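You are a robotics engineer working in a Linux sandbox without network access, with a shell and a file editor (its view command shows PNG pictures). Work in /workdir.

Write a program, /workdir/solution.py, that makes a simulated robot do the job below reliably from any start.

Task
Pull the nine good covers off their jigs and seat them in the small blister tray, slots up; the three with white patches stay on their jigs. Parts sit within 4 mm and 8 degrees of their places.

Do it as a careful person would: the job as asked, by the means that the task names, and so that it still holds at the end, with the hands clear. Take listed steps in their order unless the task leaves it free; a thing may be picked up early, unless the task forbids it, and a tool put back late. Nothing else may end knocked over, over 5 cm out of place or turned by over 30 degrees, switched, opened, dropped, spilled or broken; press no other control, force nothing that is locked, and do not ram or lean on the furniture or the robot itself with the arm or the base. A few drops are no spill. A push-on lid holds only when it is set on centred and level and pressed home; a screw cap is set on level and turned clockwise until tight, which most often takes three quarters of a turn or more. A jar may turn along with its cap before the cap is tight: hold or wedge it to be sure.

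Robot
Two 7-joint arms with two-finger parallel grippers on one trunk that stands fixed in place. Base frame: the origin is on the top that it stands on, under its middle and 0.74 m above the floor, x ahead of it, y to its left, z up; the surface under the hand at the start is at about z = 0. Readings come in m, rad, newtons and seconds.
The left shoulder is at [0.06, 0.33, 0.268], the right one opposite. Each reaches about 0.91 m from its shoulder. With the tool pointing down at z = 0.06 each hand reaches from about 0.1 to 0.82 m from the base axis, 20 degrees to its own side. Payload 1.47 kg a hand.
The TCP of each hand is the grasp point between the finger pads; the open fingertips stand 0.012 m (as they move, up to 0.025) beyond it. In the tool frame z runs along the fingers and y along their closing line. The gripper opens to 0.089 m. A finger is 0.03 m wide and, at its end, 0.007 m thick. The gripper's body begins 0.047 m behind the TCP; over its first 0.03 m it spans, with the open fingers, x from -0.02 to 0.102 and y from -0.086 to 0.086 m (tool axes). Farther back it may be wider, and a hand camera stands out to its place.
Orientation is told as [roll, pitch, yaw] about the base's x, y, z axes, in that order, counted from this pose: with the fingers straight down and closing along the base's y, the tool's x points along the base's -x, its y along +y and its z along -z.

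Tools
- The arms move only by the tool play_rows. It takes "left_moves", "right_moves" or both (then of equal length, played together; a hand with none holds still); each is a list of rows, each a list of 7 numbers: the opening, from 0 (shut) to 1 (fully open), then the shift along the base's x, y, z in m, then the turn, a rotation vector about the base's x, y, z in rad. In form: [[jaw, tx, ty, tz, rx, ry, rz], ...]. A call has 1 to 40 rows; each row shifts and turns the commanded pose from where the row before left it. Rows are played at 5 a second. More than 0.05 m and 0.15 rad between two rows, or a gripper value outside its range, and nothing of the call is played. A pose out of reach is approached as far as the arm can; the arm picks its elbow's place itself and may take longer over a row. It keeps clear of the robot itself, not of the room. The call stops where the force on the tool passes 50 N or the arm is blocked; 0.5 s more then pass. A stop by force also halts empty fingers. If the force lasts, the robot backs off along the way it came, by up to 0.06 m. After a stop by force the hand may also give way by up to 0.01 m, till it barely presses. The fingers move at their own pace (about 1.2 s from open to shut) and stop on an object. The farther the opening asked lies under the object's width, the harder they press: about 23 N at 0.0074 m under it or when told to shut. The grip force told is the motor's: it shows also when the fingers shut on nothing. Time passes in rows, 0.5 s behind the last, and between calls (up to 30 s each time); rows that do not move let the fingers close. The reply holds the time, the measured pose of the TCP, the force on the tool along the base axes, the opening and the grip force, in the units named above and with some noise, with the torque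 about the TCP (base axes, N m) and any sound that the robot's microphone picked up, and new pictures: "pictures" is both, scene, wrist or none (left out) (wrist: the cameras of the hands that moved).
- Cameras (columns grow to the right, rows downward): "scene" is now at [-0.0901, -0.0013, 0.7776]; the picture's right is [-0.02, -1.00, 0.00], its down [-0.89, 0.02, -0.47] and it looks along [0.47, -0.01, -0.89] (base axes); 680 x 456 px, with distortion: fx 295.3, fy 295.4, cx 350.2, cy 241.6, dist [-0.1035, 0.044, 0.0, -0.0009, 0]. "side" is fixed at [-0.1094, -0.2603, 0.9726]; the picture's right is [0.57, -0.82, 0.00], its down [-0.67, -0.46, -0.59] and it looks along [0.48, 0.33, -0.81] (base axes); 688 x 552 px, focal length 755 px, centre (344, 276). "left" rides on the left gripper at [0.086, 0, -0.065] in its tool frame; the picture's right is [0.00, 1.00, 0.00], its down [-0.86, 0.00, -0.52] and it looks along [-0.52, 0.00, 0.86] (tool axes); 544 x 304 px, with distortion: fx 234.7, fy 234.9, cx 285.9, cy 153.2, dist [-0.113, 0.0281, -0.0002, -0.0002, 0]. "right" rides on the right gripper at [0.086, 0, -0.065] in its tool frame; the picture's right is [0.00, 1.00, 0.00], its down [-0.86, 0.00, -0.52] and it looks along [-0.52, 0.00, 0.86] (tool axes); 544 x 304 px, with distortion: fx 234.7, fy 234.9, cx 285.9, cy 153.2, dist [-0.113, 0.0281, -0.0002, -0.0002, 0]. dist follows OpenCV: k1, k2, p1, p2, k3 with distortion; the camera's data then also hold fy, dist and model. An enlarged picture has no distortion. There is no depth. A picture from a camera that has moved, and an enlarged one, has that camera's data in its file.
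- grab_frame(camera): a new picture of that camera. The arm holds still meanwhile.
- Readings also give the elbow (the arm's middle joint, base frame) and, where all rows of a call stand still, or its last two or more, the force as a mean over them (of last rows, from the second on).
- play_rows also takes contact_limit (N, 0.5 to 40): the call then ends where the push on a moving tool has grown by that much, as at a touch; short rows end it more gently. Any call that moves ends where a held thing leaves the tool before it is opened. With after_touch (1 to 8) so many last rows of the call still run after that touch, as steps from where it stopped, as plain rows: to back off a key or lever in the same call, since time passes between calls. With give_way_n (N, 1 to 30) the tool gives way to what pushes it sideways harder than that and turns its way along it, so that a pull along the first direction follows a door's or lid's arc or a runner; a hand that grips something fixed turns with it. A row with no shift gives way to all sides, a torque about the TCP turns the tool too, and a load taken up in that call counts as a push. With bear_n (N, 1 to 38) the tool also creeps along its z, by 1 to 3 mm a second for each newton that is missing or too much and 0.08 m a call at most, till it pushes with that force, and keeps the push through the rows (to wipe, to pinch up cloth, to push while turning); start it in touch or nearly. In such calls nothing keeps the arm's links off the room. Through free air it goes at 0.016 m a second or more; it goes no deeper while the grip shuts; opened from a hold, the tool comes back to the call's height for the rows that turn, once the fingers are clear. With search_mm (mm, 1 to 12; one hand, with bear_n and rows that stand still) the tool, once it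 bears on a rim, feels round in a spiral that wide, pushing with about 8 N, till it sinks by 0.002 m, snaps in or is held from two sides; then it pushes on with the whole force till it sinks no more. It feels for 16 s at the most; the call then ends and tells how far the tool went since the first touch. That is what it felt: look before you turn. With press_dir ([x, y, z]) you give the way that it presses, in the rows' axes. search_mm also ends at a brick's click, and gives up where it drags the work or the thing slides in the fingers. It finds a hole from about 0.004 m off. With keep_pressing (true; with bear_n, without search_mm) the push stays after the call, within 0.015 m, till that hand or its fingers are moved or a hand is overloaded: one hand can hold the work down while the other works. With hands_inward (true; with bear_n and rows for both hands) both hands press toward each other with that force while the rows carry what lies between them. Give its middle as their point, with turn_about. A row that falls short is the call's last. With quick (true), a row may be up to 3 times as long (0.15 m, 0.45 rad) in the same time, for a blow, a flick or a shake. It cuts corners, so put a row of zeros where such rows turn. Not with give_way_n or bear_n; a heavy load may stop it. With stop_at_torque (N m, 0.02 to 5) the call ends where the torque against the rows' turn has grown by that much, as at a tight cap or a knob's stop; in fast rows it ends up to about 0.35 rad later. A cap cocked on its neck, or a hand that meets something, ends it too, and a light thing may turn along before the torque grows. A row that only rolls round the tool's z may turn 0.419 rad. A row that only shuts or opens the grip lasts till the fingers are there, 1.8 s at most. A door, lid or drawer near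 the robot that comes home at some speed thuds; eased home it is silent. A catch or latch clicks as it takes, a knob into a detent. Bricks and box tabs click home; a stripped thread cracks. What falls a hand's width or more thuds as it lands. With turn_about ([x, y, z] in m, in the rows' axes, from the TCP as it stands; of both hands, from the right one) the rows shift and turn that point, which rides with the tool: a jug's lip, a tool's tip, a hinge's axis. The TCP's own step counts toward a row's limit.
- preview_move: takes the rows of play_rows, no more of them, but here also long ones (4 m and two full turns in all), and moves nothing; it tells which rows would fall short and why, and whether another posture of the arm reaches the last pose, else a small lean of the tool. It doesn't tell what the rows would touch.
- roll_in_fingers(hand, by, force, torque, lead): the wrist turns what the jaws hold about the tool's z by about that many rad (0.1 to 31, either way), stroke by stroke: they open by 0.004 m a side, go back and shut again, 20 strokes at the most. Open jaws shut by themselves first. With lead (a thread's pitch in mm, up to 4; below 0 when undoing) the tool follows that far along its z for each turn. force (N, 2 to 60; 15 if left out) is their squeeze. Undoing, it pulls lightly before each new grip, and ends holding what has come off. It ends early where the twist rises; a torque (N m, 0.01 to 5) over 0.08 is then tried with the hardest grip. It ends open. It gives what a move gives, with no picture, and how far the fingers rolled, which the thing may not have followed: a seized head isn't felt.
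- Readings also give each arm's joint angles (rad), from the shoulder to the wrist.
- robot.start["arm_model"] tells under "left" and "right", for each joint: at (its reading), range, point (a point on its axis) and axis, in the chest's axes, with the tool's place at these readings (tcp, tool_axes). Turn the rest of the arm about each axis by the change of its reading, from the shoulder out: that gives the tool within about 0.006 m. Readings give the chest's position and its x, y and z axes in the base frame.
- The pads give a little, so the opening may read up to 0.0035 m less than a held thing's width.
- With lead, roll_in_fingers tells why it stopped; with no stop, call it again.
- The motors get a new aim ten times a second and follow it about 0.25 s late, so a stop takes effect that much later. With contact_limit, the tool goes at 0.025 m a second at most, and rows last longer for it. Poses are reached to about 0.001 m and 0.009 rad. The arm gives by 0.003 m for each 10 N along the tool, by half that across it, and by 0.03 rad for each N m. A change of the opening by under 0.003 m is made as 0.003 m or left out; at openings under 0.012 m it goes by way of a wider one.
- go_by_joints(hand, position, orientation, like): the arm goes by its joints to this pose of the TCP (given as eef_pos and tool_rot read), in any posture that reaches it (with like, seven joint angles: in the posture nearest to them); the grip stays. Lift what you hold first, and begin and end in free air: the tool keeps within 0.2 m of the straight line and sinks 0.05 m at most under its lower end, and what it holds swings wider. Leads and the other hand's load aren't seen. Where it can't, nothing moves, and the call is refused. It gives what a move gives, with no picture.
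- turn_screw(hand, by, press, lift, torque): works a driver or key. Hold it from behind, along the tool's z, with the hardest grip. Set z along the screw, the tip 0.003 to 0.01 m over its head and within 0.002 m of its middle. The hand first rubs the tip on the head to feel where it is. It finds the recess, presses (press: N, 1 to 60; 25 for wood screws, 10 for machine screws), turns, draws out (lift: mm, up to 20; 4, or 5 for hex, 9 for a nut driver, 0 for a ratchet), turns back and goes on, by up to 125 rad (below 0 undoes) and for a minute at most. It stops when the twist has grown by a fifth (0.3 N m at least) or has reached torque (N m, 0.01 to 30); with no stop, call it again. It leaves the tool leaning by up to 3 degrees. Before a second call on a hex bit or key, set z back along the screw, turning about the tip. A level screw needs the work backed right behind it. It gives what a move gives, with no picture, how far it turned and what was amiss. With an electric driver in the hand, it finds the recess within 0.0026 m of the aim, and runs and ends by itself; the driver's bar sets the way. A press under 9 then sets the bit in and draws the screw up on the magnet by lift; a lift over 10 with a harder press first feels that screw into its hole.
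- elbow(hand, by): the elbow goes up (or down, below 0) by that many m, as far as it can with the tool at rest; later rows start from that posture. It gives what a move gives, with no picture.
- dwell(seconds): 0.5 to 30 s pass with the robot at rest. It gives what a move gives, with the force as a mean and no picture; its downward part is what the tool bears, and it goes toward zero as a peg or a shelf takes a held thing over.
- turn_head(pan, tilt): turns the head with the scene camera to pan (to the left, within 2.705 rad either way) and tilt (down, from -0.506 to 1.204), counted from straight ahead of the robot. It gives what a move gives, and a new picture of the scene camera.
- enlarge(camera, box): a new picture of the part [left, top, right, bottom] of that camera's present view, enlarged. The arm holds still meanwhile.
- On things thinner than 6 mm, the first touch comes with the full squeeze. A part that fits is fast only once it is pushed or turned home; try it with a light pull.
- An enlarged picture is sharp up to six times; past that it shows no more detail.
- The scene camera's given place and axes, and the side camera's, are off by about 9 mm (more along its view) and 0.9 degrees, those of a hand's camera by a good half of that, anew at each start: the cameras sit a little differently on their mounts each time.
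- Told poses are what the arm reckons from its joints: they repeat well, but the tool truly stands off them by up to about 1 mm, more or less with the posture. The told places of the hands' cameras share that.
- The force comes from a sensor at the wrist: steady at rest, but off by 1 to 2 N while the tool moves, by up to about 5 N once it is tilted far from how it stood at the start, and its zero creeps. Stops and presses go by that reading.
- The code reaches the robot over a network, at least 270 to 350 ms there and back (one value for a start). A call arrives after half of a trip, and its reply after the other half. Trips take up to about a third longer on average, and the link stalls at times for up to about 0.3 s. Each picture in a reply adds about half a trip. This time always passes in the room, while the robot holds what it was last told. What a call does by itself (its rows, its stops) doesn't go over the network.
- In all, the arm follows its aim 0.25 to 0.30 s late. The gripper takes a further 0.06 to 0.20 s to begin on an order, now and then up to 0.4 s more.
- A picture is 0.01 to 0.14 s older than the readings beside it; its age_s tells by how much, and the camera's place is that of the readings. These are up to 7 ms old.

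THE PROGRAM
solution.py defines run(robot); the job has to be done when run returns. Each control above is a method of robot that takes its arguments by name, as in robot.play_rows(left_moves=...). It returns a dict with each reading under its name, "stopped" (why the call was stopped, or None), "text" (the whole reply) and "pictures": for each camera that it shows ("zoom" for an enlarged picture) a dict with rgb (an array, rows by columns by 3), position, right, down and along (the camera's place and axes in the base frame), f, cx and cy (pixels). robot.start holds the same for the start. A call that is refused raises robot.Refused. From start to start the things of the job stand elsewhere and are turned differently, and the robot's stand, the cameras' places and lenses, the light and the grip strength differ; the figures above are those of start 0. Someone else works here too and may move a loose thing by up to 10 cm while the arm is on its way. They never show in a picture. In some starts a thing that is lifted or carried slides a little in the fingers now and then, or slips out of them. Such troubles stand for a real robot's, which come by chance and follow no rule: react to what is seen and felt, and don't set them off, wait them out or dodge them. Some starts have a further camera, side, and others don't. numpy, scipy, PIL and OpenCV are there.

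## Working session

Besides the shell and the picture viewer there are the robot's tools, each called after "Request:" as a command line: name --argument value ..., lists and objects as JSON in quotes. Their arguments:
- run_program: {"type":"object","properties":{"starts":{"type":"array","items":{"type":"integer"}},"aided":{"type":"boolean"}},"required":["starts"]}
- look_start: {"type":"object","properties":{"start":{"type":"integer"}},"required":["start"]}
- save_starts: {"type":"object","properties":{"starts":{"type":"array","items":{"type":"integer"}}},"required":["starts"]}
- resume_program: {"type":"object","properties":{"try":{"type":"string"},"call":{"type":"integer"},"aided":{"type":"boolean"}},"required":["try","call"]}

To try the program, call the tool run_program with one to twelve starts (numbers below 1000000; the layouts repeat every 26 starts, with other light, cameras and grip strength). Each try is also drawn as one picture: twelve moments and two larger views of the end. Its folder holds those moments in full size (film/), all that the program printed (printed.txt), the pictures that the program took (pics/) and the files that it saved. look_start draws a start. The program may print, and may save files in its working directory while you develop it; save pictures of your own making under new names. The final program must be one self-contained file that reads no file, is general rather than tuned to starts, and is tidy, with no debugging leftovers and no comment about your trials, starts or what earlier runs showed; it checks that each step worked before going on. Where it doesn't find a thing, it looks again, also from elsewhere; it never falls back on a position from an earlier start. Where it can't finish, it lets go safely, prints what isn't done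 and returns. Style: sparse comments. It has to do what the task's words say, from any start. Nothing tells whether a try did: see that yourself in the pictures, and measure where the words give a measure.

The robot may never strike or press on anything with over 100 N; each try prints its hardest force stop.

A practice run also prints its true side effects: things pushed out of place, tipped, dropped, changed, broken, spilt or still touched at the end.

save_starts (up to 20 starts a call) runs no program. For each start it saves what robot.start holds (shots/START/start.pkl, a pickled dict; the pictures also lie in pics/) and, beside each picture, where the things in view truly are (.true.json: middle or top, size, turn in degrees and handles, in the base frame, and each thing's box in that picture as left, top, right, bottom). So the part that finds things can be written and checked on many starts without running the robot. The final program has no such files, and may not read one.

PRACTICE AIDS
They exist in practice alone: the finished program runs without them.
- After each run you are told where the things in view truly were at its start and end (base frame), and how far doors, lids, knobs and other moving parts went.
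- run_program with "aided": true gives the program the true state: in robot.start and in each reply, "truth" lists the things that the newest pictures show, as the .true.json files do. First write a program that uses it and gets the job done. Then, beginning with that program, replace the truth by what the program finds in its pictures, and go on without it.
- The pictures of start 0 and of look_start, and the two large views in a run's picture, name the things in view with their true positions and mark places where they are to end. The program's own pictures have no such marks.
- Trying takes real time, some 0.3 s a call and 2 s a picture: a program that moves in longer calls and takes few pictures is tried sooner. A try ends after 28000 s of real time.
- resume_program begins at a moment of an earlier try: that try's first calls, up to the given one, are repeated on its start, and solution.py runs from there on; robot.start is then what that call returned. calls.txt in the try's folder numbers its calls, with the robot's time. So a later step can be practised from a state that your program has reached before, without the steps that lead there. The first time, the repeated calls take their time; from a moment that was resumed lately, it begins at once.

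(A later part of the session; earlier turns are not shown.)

```bash
cd /workdir && python3 tools/rec.py runs/016_start0 | cut -c1-190 | awk '!(/ T \(/ && /0\.0(19|21)\)/)' | head -150
```

```text
42 change_arm() -> None
65 HARNESS drop at [0.28413601 0.06475213]
69 SAY harness drop
71    T (0.285, 0.081, 0.016) -96.0 t 0
95 fit 6 [0.285, 0.08, 0.016] [-1.0, -1.0, 84.0]
118 reach_in([0.2859 0.0853 0.0291 1.4637 0.05 ]) -> True
124 grip_loose -> True
138 reach_in([0.36 0.48 0.029 1.249 0.05 ]) -> True
145 put_down() -> None
154    T (0.359, 0.475, 0.016) -108.0 t 0
173 fit 5 [0.359, 0.476, 0.016] [-0.0, 0.0, 72.0]
204 sits_in_pocket(4) -> True
249 sits_in_pocket(0) -> True
268 HARNESS drop at [ 0.30620453 -0.0703604 ]
272 SAY harness drop
275    T (0.318, -0.052, 0.016) -138.0 t 0
299 fit 6 [0.318, -0.052, 0.016] [-1.0, -1.0, 42.0]
322 reach_in([ 0.3033 -0.0654 0.0295 0.7403 -0.1 ]) -> True
329 grip_loose -> True
341  #155 l 24 [0.2435, 0.5946, 0.1148] [0.0, -0.11, 1.763] F [ STOP stopped in row 21 (left hand): the arm was blocked (forearm on something outside); the commanded pose is now the measured
346  #157 l 15 [0.2401, 0.5972, 0.0677] [0.005, -0.113, 1.764] STOP stopped in row 8 (left hand): the arm was blocked (forearm on something outside); the commanded pose is now the measured o
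348  #158 l 10 [0.2402, 0.5997, 0.059] [0.005, -0.12, 1.757] F STOP stopped in row 5 (left hand): the arm was blocked (forearm on something outside); the commanded pose is now the measured o
348 reach_in([ 0.24 0.6 0.0295 1.7682 -0.1 ]) -> False
350 put_down RAISED Dropped a cover slipped from the fingers
350 SAY a cover slipped from the fingers
361    T (0.237, 0.615, 0.016) -75.0 t 0
373 fit 3 [0.237, 0.615, 0.016] [0.0, 1.0, 106.0]
402 sits_in_pocket(1) -> True
430 sits_in_pocket(2) -> True
451 HARNESS drop at [0.26000073 0.05702083]
455 SAY harness drop
457    T (0.277, 0.058, 0.012) -80.0 t 90
502 fit 6 [0.277, 0.057, 0.012] [90.0, 0.0, 100.0]
526 reach_in([0.2766 0.0574 0.0295 0.1698 0.2 ]) -> True
534 grip_loose -> True
550 (2 unreach) reach_in([ 0.2 -0.2 0.0334 1.829 -0.4 ]) -> True
557 put_down() -> None
566    T (0.183, -0.137, 0.012) 15.0 t 90
618 fit 8 [0.185, -0.138, 0.012] [270.0, 0.0, 196.0]
640 reach_in([ 0.186 -0.1423 0.0275 1.851 -0.55 ]) -> False
644 grip_loose -> False
647    T (0.138, -0.183, 0.012) 18.0 t 90
681 fit 6 [0.14, -0.183, 0.013] [94.0, -1.0, 18.0]
708 (5 unreach) reach_in([ 0.1395 -0.1831 0.0257 1.8905 0.2 ]) -> True
714 grip_loose -> True
719 reach_in RAISED Trouble the left hand fell short of its aim
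719 put_down RAISED Trouble the left hand fell short of its aim
719 SAY the left hand fell short of its aim
723 SAY the left hand fell short of its aim
740    T (0.187, -0.051, 0.033) 99.0 t 98
740 sits_in_pocket(3) -> False
766    T (0.187, -0.052, 0.034) 100.0 t 97
766 sits_in_pocket(3) -> False
786    T (0.185, -0.052, 0.032) 100.0 t 95
786 sits_in_pocket(3) -> False
806    T (0.188, -0.052, 0.03) 99.0 t 91
806 sits_in_pocket(3) -> False
826    T (0.16, 0.109, 0.028) 99.0 t 89
826 sits_in_pocket(5) -> False
846    T (0.159, 0.108, 0.029) 99.0 t 87
846 sits_in_pocket(5) -> False
866    T (0.159, 0.108, 0.028) 99.0 t 87
866 sits_in_pocket(5) -> False
886    T (0.161, 0.108, 0.028) 99.0 t 87
886 sits_in_pocket(5) -> False
907    T (0.144, -0.058, 0.028) 99.0 t 87
907 sits_in_pocket(6) -> False
927    T (0.145, -0.058, 0.029) 100.0 t 88
927 sits_in_pocket(6) -> False
947    T (0.144, -0.059, 0.028) 100.0 t 87
947 sits_in_pocket(6) -> False
967    T (0.147, -0.059, 0.029) 100.0 t 87
967 sits_in_pocket(6) -> False
987    T (0.13, 0.022, 0.028) 99.0 t 87
987 sits_in_pocket(7) -> False
1007    T (0.132, 0.022, 0.028) 99.0 t 88
1007 sits_in_pocket(7) -> False
1027    T (0.13, 0.021, 0.028) 100.0 t 87
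1027 sits_in_pocket(7) -> False
1048    T (0.134, 0.022, 0.028) 100.0 t 88
1048 sits_in_pocket(7) -> False
1068    T (0.119, 0.101, 0.028) 99.0 t 87
1068 sits_in_pocket(8) -> False
1089    T (0.118, 0.102, 0.028) 99.0 t 88
1089 sits_in_pocket(8) -> False
1104  #520 l 1 [0.1204, 0.1008, 0.0885] [0.002, 0.012, -2.979] F STOP stopped in row 1 (left hand): the held thing left the tool; the commanded pose is now the measured one
1105 SAY a cover slipped from the fingers
1115    T (0.136, 0.105, 0.02) 99.0 t 180
1155 fit 5 [0.136, 0.104, 0.02] [181.0, -1.0, 101.0]
1173 (1 unreach) reach_in([0.1358 0.1045 0.0367 3.3254 0.05 ]) -> True
1181 grip_loose -> True
1197 reach_in([ 0.2 -0.2 0.0259 1.829 0.95 ]) -> True
1204 put_down() -> None
1217    T (0.199, -0.203, 0.012) 14.0 t 90
1245 fit 4 [0.2, -0.204, 0.012] [90.0, -0.0, 14.0]
1265 (2 unreach) reach_in([ 0.2014 -0.209 0.0255 1.8201 -0.4 ]) -> True
1272 grip_loose -> True
1291 (1 unreach) reach_in([ 0.08 -0.12 0.0248 -0.741 1.1 ]) -> True
1298 put_down() -> None
1304    T (0.07, -0.112, 0.016) -133.0 t 0
1312 fit 2 [0.071, -0.111, 0.017] [5.0, -2.0, 46.0]
1344 sits_in_pocket(3) -> True
1379 sits_in_pocket(5) -> True
1408 HARNESS drop at [0.22680613 0.0296364 ]
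1412 SAY harness drop
1414    T (0.22, 0.002, 0.046) -131.0 t 29
1418    T (0.225, 0.003, 0.048) -135.0 t 9
1427    T (0.228, 0.004, 0.049) -138.0 t 5
1496 fit 6 [0.232, 0.032, 0.024] [19.0, 10.0, 106.0]
1531 grip_loose -> None
1568 fit 6 [0.231, 0.032, 0.028] [6.0, 17.0, 103.0]
1603 grip_loose -> None
1613  #727 l 31 [0.2366, 0.6169, 0.1061] [0.012, -0.003, 1.843] STOP stopped in row 31 (left hand): the arm was blocked (forearm on something outside); the commanded pose is now the measured
1613 SAY the left arm was stopped: stopped in row 31 (left hand): the arm was blocked (forearm on something outside); the commanded pose is now the measured one
1646    T (0.228, 0.0, 0.048) -139.0 t 14
1650    T (0.235, 0.003, 0.041) -171.0 t 37
1650 sits_in_pocket(1) -> False
1663    T (0.229, 0.048, 0.057) -81.0 t 24
1663 sits_in_pocket(1) -> False
1676    T (0.236, 0.003, 0.041) -171.0 t 36
1676    T (0.23, 0.05, 0.056) -81.0 t 23
1676 sits_in_pocket(1) -> False
1682    T (0.236, 0.003, 0.041) -171.0 t 37
1690    T (0.236, 0.003, 0.041) -170.0 t 37
1690    T (0.23, 0.047, 0.057) -81.0 t 23
1690 sits_in_pocket(1) -> True
1695    T (0.23, 0.046, 0.056) -81.0 t 21
1768 fit 6 [0.236, 0.035, 0.03] [19.0, 5.0, 105.0]
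1822 reach_in([0.2405 0.0158 0.0434 1.8018 0.05 ]) -> False
1826 grip_loose -> False
1856 fit 6 [0.236, 0.035, 0.03] [18.0, 6.0, 104.0]
1910 reach_in([0.2395 0.0203 0.0434 1.7855 0.05 ]) -> False
1914 grip_loose -> False
1922    T (0.229, 0.047, 0.056) -81.0 t 20
1950 fit 6 [0.235, 0.038, 0.03] [19.0, 6.0, 103.0]
2001 reach_in([ 0.2368 0.0277 0.0445 4.9062 -0.1 ]) -> False
2005 grip_loose -> False
2012    T (0.237, 0.003, 0.041) -171.0 t 37
2012    T (0.228, 0.052, 0.052) -81.0 t 16
2020    T (0.229, 0.052, 0.052) -81.0 t 16
2044 fit 6 [0.235, 0.039, 0.029] [18.0, 3.0, 102.0]
2100 reach_in([0.2346 0.0388 0.046 1.7634 0.05 ]) -> True
2107 grip_loose -> True
2123 reach_in([ 0.36 0.44 0.0392 2.7076 -0.1 ]) -> False
2129 put_down() -> None
2139    T (0.247, -0.033, 0.051) -169.0 t 180
2139    T (0.351, 0.444, 0.041) -26.0 t 0
2139    T (0.356, 0.441, 0.016) -26.0 t 0
2143    T (0.247, -0.033, 0.05) -169.0 t 180
2170 fit 6 None
```

```bash
cd /workdir && python3 tools/rec.py runs/016_start44 | cut -c1-170 | awk '!(/ T \(/ && /0\.0(19|21)\)/)' | grep -v "put_down() -> None\|grip_loose -> True" | head -130
```

```text
44 change_arm() -> None
65 HARNESS drop at [ 0.28615359 -0.0556398 ]
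68 SAY harness drop
71    T (0.337, -0.048, 0.028) -77.0 t 90
120 fit 11 [0.336, -0.049, 0.027] [273.0, 6.0, 104.0]
120 grip_loose -> None
158 sits_in_pocket(4) -> True
205 sits_in_pocket(0) -> True
224 HARNESS drop at [0.23413928 0.04924087]
228 SAY harness drop
231    T (0.224, 0.041, 0.025) -93.0 t 82
331 fit 12 [0.223, 0.041, 0.025] [281.0, 9.0, 87.0]
352 reach_in([ 0.2178 0.0415 0.0403 -0.0486 -0.55 ]) -> True
375 reach_in([ 0.52 -0.4 0.0261 -2.5072 0.8 ]) -> True
392    T (0.53, -0.392, 0.016) 134.0 t 0
419 fit 4 [0.53, -0.391, 0.016] [-1.0, 0.0, 132.0]
486 fit 12 [0.179, -0.023, 0.021] [1.0, 0.0, 88.0]
528 sits_in_pocket(1) -> True
555 sits_in_pocket(2) -> True
575 HARNESS drop at [ 0.21461638 -0.02501204]
579 SAY harness drop
582    T (0.203, -0.016, 0.033) -92.0 t 61
695 fit 6 [0.201, -0.023, 0.02] [298.0, -1.0, 151.0]
718 (1 unreach) reach_in([ 0.1981 -0.0274 0.0395 -2.0765 0.35 ]) -> False
722 grip_loose -> False
731    T (0.178, -0.024, 0.02) -92.0 t 4
759 fit 6 [0.201, -0.022, 0.02] [60.0, -5.0, 141.0]
781 reach_in([ 0.2006 -0.0222 0.0372 -2.2543 0.05 ]) -> False
786 grip_loose -> False
795    T (0.204, -0.015, 0.034) -92.0 t 58
827 fit 6 [0.2, -0.022, 0.022] [58.0, -2.0, 139.0]
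850 reach_in([ 0.2036 -0.018 0.0406 -2.2818 -0.1 ]) -> True
854  #370 r 6 [0.2057, -0.0211, 0.0839] [0.005, -0.099, -2.293] STOP stopped in row 6 (right hand): the held thing left the tool; the commanded pose is now the measured o
856 grip_loose RAISED Dropped a cover slipped from the fingers
856 SAY a cover slipped from the fingers
864    T (0.172, -0.032, 0.02) -114.0 t 3
864    T (0.205, -0.02, 0.033) -114.0 t 60
895 fit 6 [0.195, -0.032, 0.019] [72.0, 5.0, 148.0]
917 reach_in([ 0.1973 -0.028 0.0381 -2.125 -0.25 ]) -> True
930 grip_loose -> False
938    T (0.226, 0.017, 0.034) -54.0 t 90
998 fit 12 [0.183, -0.035, 0.021] [298.0, -3.0, 58.0]
1021 reach_in([ 0.1826 -0.0352 0.0376 -0.5531 0.05 ]) -> False
1025 grip_loose -> False
1033    T (0.226, 0.018, 0.034) -46.0 t 90
1061 fit 6 [0.191, -0.038, 0.023] [-3.0, -2.0, 42.0]
1127 fit 12 [0.187, -0.037, 0.019] [271.0, -2.0, 48.0]
1149 reach_in([ 0.1871 -0.0367 0.0403 -0.7325 -0.1 ]) -> False
1154 grip_loose -> False
1162    T (0.227, 0.02, 0.034) -41.0 t 90
1218 fit 12 [0.189, -0.038, 0.02] [268.0, 0.0, 40.0]
1242 (1 unreach) reach_in([ 0.1859 -0.0345 0.0394 -0.8795 -0.25 ]) -> False
1246 grip_loose -> False
1254    T (0.228, 0.022, 0.034) -40.0 t 90
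1310 fit 12 [0.19, -0.038, 0.019] [274.0, 1.0, 42.0]
1335 reach_in([ 0.19 -0.0383 0.0419 -0.8318 -0.55 ]) -> False
1339 grip_loose -> False
1347    T (0.228, 0.022, 0.034) -39.0 t 90
1403 fit 12 [0.19, -0.038, 0.019] [278.0, 4.0, 45.0]
1427 reach_in([ 0.1934 -0.0414 0.0398 -0.7799 0.2 ]) -> False
1431 grip_loose -> False
1435    T (0.228, 0.023, 0.034) -39.0 t 90
1491 fit 12 [0.186, -0.036, 0.02] [290.0, -3.0, 54.0]
1522 reach_in([ 0.1858 -0.036 0.0411 -3.778 0.65 ]) -> False
1526 grip_loose -> False
1536    T (0.229, 0.024, 0.034) -39.0 t 91
1592 fit 12 [0.187, -0.038, 0.023] [278.0, -13.0, 43.0]
1619 reach_in([ 0.1945 -0.0314 0.0442 -2.3651 0.05 ]) -> False
1623 grip_loose -> False
1631    T (0.228, 0.024, 0.034) -39.0 t 90
1687 fit 12 [0.189, -0.038, 0.019] [270.0, -0.0, 42.0]
1711 reach_in([ 0.1893 -0.0381 0.0363 -0.8416 0.05 ]) -> True
1720 grip_loose RAISED Dropped a cover slipped from the fingers
1720 SAY a cover slipped from the fingers
1730    T (0.205, 0.023, 0.034) -44.0 t 90
1734  #735 r 8 [0.1696, -0.1133, 0.1315] [0.002, 0.054, -2.032] STOP stopped in row 8 (right hand): the force on the tool passed its limit at 68 N (the readings are from 
1734    T (0.204, -0.066, 0.028) 61.0 t 108
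1734 SAY the right arm was stopped: stopped in row 8 (right hand): the force on the tool passed its limit at 68 N (the readings are from after the stop); the commanded po
1736    T (0.252, -0.071, 0.013) 64.0 t 112
1795 fit 12 [0.232, 0.016, 0.02] [1.0, 1.0, 66.0]
1826 reach_in([ 0.2237 -0.0027 0.0435 -1.9969 0.05 ]) -> False
1830 grip_loose -> False
1838    T (0.206, 0.026, 0.034) -35.0 t 87
1865 fit 6 [0.206, 0.026, 0.035] [86.0, 30.0, 146.0]
1886 reach_in([ 0.2065 0.0264 0.0397 -2.1683 -0.25 ]) -> True
1899 grip_loose -> False
1908    T (0.164, 0.076, 0.03) 152.0 t 144
1936 fit 6 [0.222, 0.023, 0.021] [-2.0, -0.0, 60.0]
2003 fit 12 [0.251, -0.069, 0.013] [254.0, -1.0, 64.0]
2033 reach_in([ 0.2468 -0.0667 0.0261 -3.5974 0.95 ]) -> True
2056 reach_in([ 0.56 -0.24 0.0269 -1.3927 -0.7 ]) -> True
2070    T (0.562, -0.247, 0.016) -170.0 t 0
2093 fit 2 [0.561, -0.246, 0.016] [-1.0, -1.0, 11.0]
2154 fit 11 [0.165, -0.038, 0.02] [1.0, -0.0, 60.0]
2179 reach_in([ 0.1723 -0.0247 0.0435 -2.0963 0.05 ]) -> True
2199 reach_in([ 0.52 -0.08 0.0387 -1.8584 0.05 ]) -> True
2215    T (0.515, -0.096, 0.016) -107.0 t 0
2235 fit 3 [0.516, -0.094, 0.016] [-0.0, -0.0, 73.0]
2300 fit 11 [0.164, 0.077, 0.029] [145.0, 2.0, 153.0]
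2325 reach_in([ 0.1594 0.0678 0.0423 -2.0421 -0.7 ]) -> True
2349 reach_in([ 0.36 -0.44 0.0248 -2.7076 1.1 ]) -> True
2365    T (0.426, -0.411, 0.012) 114.0 t 90
2414 fit 10 [0.426, -0.412, 0.013] [272.0, -0.0, 114.0]
2442 reach_in([ 0.4214 -0.4136 0.0278 -5.8663 -0.55 ]) -> True
2467 reach_in([ 0.4 -0.44 0.026 -2.6691 0.95 ]) -> True
2482    T (0.413, -0.432, 0.016) -63.0 t 0
2508 fit 5 [0.414, -0.432, 0.016] [0.0, -1.0, 118.0]
2573 fit 12 [0.222, 0.023, 0.02] [2.0, -1.0, 61.0]
2641 sits_in_pocket(1) -> True
2669 sits_in_pocket(3) -> True
2704 sits_in_pocket(4) -> True
2735 sits_in_pocket(5) -> True
2763 HARNESS drop at [ 0.17058994 -0.00461534]
2766 SAY harness drop
2770    T (0.121, -0.008, 0.025) 54.0 t 171
2836 fit 10 [0.121, -0.008, 0.025] [179.0, 9.0, 54.0]
2863 (1 unreach) reach_in([ 0.1155 -0.0158 0.0539 -2.1957 -0.7 ]) -> True
2888 (1 unreach) reach_in([ 0.08 0.12 0.047 0.741 -0.1 ]) -> True
2906    T (0.055, 0.096, 0.016) -138.0 t 180
2931 fit 3 None
2958 fit 8 [0.338, -0.047, 0.03] [15.0, -3.0, 105.0]
2996 sits_in_pocket(6) -> True
3057 fit 7 [0.056, 0.096, 0.016] [173.0, -2.0, 39.0]
3090 (11 unreach) reach_in([ 0.0642 0.102 0.0292 -2.4643 -0.1 ]) -> True
3114 (1 unreach) reach_in([ 0.56 -0.32 0.0349 -1.5508 -0.7 ]) -> True
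3129    T (0.561, -0.353, 0.016) -89.0 t 180
3166 fit 2 [0.56, -0.352, 0.015] [184.0, -0.0, 92.0]
3182 reach_in([ 0.5601 -0.3415 0.0323 -1.5414 -0.7 ]) -> True
3207 reach_in([ 0.52 -0.4 0.0512 -4.8634 -0.1 ]) -> True
3255 fit 4 None
```

```bash
cd /workdir && show(){ awk -v a=$2 -v b=$3 '$1>=a && $1<=b' runs/$1/log.txt | grep "#" | cut -c1-${4:-200}; echo; }; show 016_start44 1700 1737 230; show 016_start32 100 152 170; show 016_start0 712 724 170; show 016_start32 1234 1255 170;  show 016_start32 1335 1344 170
```

```text
 1701.9   #724 r 12 [0.1921, -0.0403, 0.2049] [0.0, 0.058, -0.848] F [0.3, 0.4, -0.2] op 0.0883 J [-1.09, 0.78, 2.33, 2.57, -0.54, 1.18, -0.69]  
 1707.2   #725 r 22 [0.1921, -0.0399, 0.097] [0.002, 0.047, -0.838] F [0.3, 0.6, -0.4] op 0.0883 J [-1.02, 0.56, 2.06, 2.73, -0.65, 0.78, -0.7]  
 1711.3   #726 r 16 [0.1895, -0.039, 0.0366] [0.002, 0.047, -0.838] F [0.2, 0.3, -0.4] op 0.0883 J [-0.74, 0.3, 1.74, 2.78, -0.57, 0.47, -0.77]  
 1717.5   #727 r 2 [0.1897, -0.0375, 0.0386] [-0.003, 0.051, -0.836] F [1.2, -1.2, 7.3] op 0.0805 J [-0.74, 0.31, 1.75, 2.77, -0.57, 0.48, -0.78]  
 1720.0   #728 r 8 [0.1919, -0.0383, 0.098] [0.003, 0.054, -0.848] F [-0.2, 2.9, 6.3] op 0.0089 J [-1.01, 0.56, 2.06, 2.73, -0.65, 0.78, -0.69]  
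 1723.4   #730 r 11 [0.3695, -0.0519, 0.296] [-0.005, -0.004, -1.569] F [0.8, 0.5, -0.6] op 0.0019 J [-1.18, 0.47, 2.12, 2.05, -0.4, 1.37, -0.49]  
 1727.0   #731 go_by_joints {hand=right, position=(0.3695, -0.0519, 0.2960), like=(0.7320, -0.3000, 0.0000, 2.1000, 0.0000, 1.3500, -0.8406), orientation=(-0.0050, -0.0040, -1.5690)} -> [0.3693, -0.0524, 0.2963] [-0.004, -0.005, -
 1729.7   #733 r 7 [0.1817, -0.0321, 0.2047] [-0.006, 0.351, -2.077] F [0.1, 0.3, -0.5] op 0.0019 J [0.88, -0.82, 0.34, 2.86, 0.33, 0.74, -0.11] PIC 
 1733.5   #735 r 8 [0.1696, -0.1133, 0.1315] [0.002, 0.054, -2.032] F [0.8, 0.4, -0.1] op 0.0 J [0.86, -0.8, 0.28, 2.98, 0.26, 0.91, -0.2] PIC STOP stopped in row 8 (right hand): the force on the tool passed its limit at 68 N (the
 1736.3   #737 r 7 [0.1582, -0.0368, 0.2059] [0.001, 0.344, -2.026] F [0.2, 0.5, -0.6] op 0.0 J [0.93, -0.89, 0.36, 2.88, 0.35, 0.79, -0.11] PIC 

  101.8   #51 r 6 [0.2607, -0.0681, 0.2051] [-0.002, -0.405, -0.202] F [0.6, -0.1, -0.4] op 0.0745 J [0.51, -0.66, 0.6, 2.68, -0.03, 0.89, -1.89]  
  106.7   #53 r 19 [0.1848, 0.1087, 0.2046] [0.009, 1.103, -1.84] F [0.0, -1.9, 1.5] op 0.0745 J [0.44, -0.47, 0.95, 2.65, 2.76, 0.36, -2.44]  
  114.5   #54 r 31 [0.185, 0.1091, 0.0525] [-0.003, 1.093, -1.852] F [0.0, -1.8, 1.1] op 0.0745 J [-0.05, -1.52, 1.99, 2.7, 3.07, 0.91, -1.48]  
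  117.0   #55 r 16 [0.1894, 0.1217, 0.0476] [-0.004, 1.092, -1.86] F [0.2, -2.0, 1.4] op 0.0745 J [-0.08, -1.57, 2.0, 2.65, 3.06, 0.9, -1.43]  
  121.2   #57 r 15 [0.3698, -0.1504, 0.3002] [0.004, -0.001, -1.569] F [0.2, 0.0, 0.3] op 0.0724 J [-0.84, -0.91, 0.92, 2.18, 0.68, 1.61, -1.7]  
  123.7   #58 go_by_joints {hand=right, position=(0.3698, -0.1504, 0.3002), like=(0.5254, -0.3000, 0.0000, 2.1000, 0.0000, 1.3500, -1.0472), orientation=(0.0040, -0.0010,
  128.8   #60 r 20 [0.1791, -0.1144, 0.1154] [0.003, 0.147, 2.896] F [0.2, -0.2, -0.2] op 0.0724 J [0.42, -0.93, 0.88, 2.94, 0.65, 0.98, 0.92] PIC 
  130.1   #61 r 1 [0.1796, -0.1131, 0.1033] [0.003, 0.145, 2.896] F [0.4, 0.2, 0.3] op 0.0724 J [0.42, -0.89, 0.92, 2.95, 0.67, 0.92, 0.92]  
  132.2   #62 r 5 [0.1791, -0.1144, 0.0821] [-0.005, 0.147, 2.893] F [0.3, -0.1, 0.1] op 0.0724 J [0.52, -0.74, 0.85, 3.0, 0.58, 0.74, 1.02]  
  135.9   #63 r 14 [0.1789, -0.1143, 0.0616] [0.004, 0.152, 2.902] F [0.1, -0.1, -0.1] op 0.0724 J [0.59, -0.58, 0.78, 3.03, 0.44, 0.59, 1.14]  
  135.9   #64 grab_frame {camera=right}
  138.2   #65 r 5 [0.1789, -0.1142, 0.1158] [0.0, 0.15, 2.902] F [0.3, -0.2, 0.1] op 0.0724 J [0.63, -0.81, 0.65, 2.97, 0.4, 0.87, 1.1]  
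  140.7   #67 r 17 [0.1828, -0.1157, 0.2048] [-0.003, 0.213, -2.92] F [0.0, 0.1, 0.2] op 0.0428 J [0.75, -1.04, 0.4, 2.87, 0.22, 1.12, 0.69] PIC STOP stopped in row 8 (ri
  142.2   #68 r 3 [0.1826, -0.1159, 0.2043] [-0.002, 0.211, -2.921] F [0.1, -0.3, 0.1] op 0.0 J [0.75, -1.03, 0.4, 2.87, 0.22, 1.12, 0.69]  
  145.4   #70 r 10 [0.1907, -0.1183, 0.2052] [0.0, 0.353, -1.876] F [-0.1, -0.4, 0.6] op 0.0 J [1.0, -1.21, -0.08, 3.03, 0.03, 0.99, -0.32] PIC 
  151.2   #72 r 25 [0.1851, -0.2189, 0.2055] [-0.003, 0.047, 1.97] F [0.3, 0.1, 0.3] op 0.0884 J [0.22, -1.32, 0.41, 2.89, 0.35, 1.54, 1.5] PIC STOP stopped in row 22 (ri

  712.4   #341 l 8 [0.1356, -0.1717, 0.0851] [0.0, 0.199, 1.888] F [0.0, -1.2, -0.8] op 0.0717 J [2.49, 0.49, -1.07, 2.23, 0.72, 0.58, -0.33]  
  714.5   #342 l 6 [0.1353, -0.1711, 0.2044] [0.0, 0.199, 1.888] F [0.0, -1.0, -0.9] op 0.0717 J [2.9, 0.32, -1.55, 2.13, 0.41, 0.84, -0.12]  
  717.5   #344 l 8 [0.1878, -0.1492, 0.205] [0.01, 1.107, 1.84] F [-0.9, -2.3, -1.5] op 0.0717 J [3.06, 1.8, -1.64, 2.71, 2.53, 1.16, -1.04]  
  718.8   #345 l 31 [0.1881, -0.1504, 0.2013] [0.007, 1.099, 1.843] F [-1.8, -2.2, -1.3] op 0.0717 J [3.06, 2.05, -1.6, 2.73, 2.6, 1.28, -0.85]  
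  718.8   #346 preview left hand would fall short: row 1 (row 1: the arm would meet the robot's body; short by 0.063 m and 0.227 rad; another posture of the arm reaches t
  718.8   #347 preview left hand would fall short: row 1 (row 1: the arm would meet the robot's body; short by 0.063 m and 0.227 rad; another posture of the arm reaches t
  723.1   #349 l 20 [0.1889, -0.0844, 0.2039] [0.002, 0.389, 2.806] F [-0.5, -2.1, -0.7] op 0.0717 J [2.86, 1.58, -1.96, 2.32, 1.24, 1.48, 0.16] PIC 

 1234.5   #599 r 2 [0.3079, -0.4108, 0.205] [0.005, -0.228, -1.353] F [0.1, 0.2, 0.6] op 0.0 J [-0.35, -0.87, 0.19, 2.82, -0.07, 1.08, -1.98]  
 1238.3   #601 r 13 [0.171, -0.0274, 0.2048] [-0.005, 0.351, -1.875] F [-0.5, -0.6, 0.9] op 0.0 J [0.17, -1.25, 0.87, 2.77, 1.08, 1.27, -0.88] PIC 
 1241.5   #603 r 8 [0.1874, -0.1174, 0.0911] [0.0, -0.003, -1.871] F [-0.1, 0.2, 0.9] op 0.0 J [0.05, -1.04, 1.11, 2.9, 1.0, 1.17, -0.98] PIC 
 1244.0   #605 r 6 [0.1876, -0.1156, 0.2051] [0.001, 0.003, -1.871] F [-0.3, 0.1, 0.6] op 0.0 J [0.04, -1.16, 0.77, 2.7, 0.7, 1.49, -0.93] PIC 
 1247.1   #607 r 7 [0.1476, -0.1047, 0.0898] [0.003, -0.002, -1.871] F [-0.2, 0.1, 0.9] op 0.0 J [0.27, -1.03, 1.08, 2.92, 0.98, 1.14, -0.79] PIC 
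 1249.6   #609 r 6 [0.1475, -0.1032, 0.2047] [0.003, -0.002, -1.871] F [-0.4, 0.0, 0.7] op 0.0 J [0.25, -1.16, 0.74, 2.72, 0.67, 1.48, -0.74] PIC 
 1254.1   #611 r 34 [0.1716, -0.2615, 0.205] [-0.009, -0.004, 2.732] F [-0.4, -0.1, 0.6] op 0.0887 J [-0.03, -1.54, 0.34, 2.94, 0.35, 1.72, 0.45] PIC STOP stopped in row 

 1340.6   #660 r 38 [0.2218, -0.3401, 0.2047] [-0.003, -0.003, 1.601] F [-0.2, 0.3, 0.7] op 0.0887 J [-0.68, -1.38, 0.42, 2.9, 0.42, 1.6, 0.96]  
 1342.7   #661 r 10 [0.2015, -0.3653, 0.205] [-0.003, 0.0, 1.182] F [-0.2, 0.5, 0.6] op 0.0887 J [-0.37, -1.36, 0.09, 2.95, 0.09, 1.55, 1.6] PIC 
 1342.7   #662 preview right hand would fall short: row 1, 2, 3, 4, 5 (row 1: the arm would meet the robot's body; short by 0.068 m and 0.646 rad; another posture of the 
```

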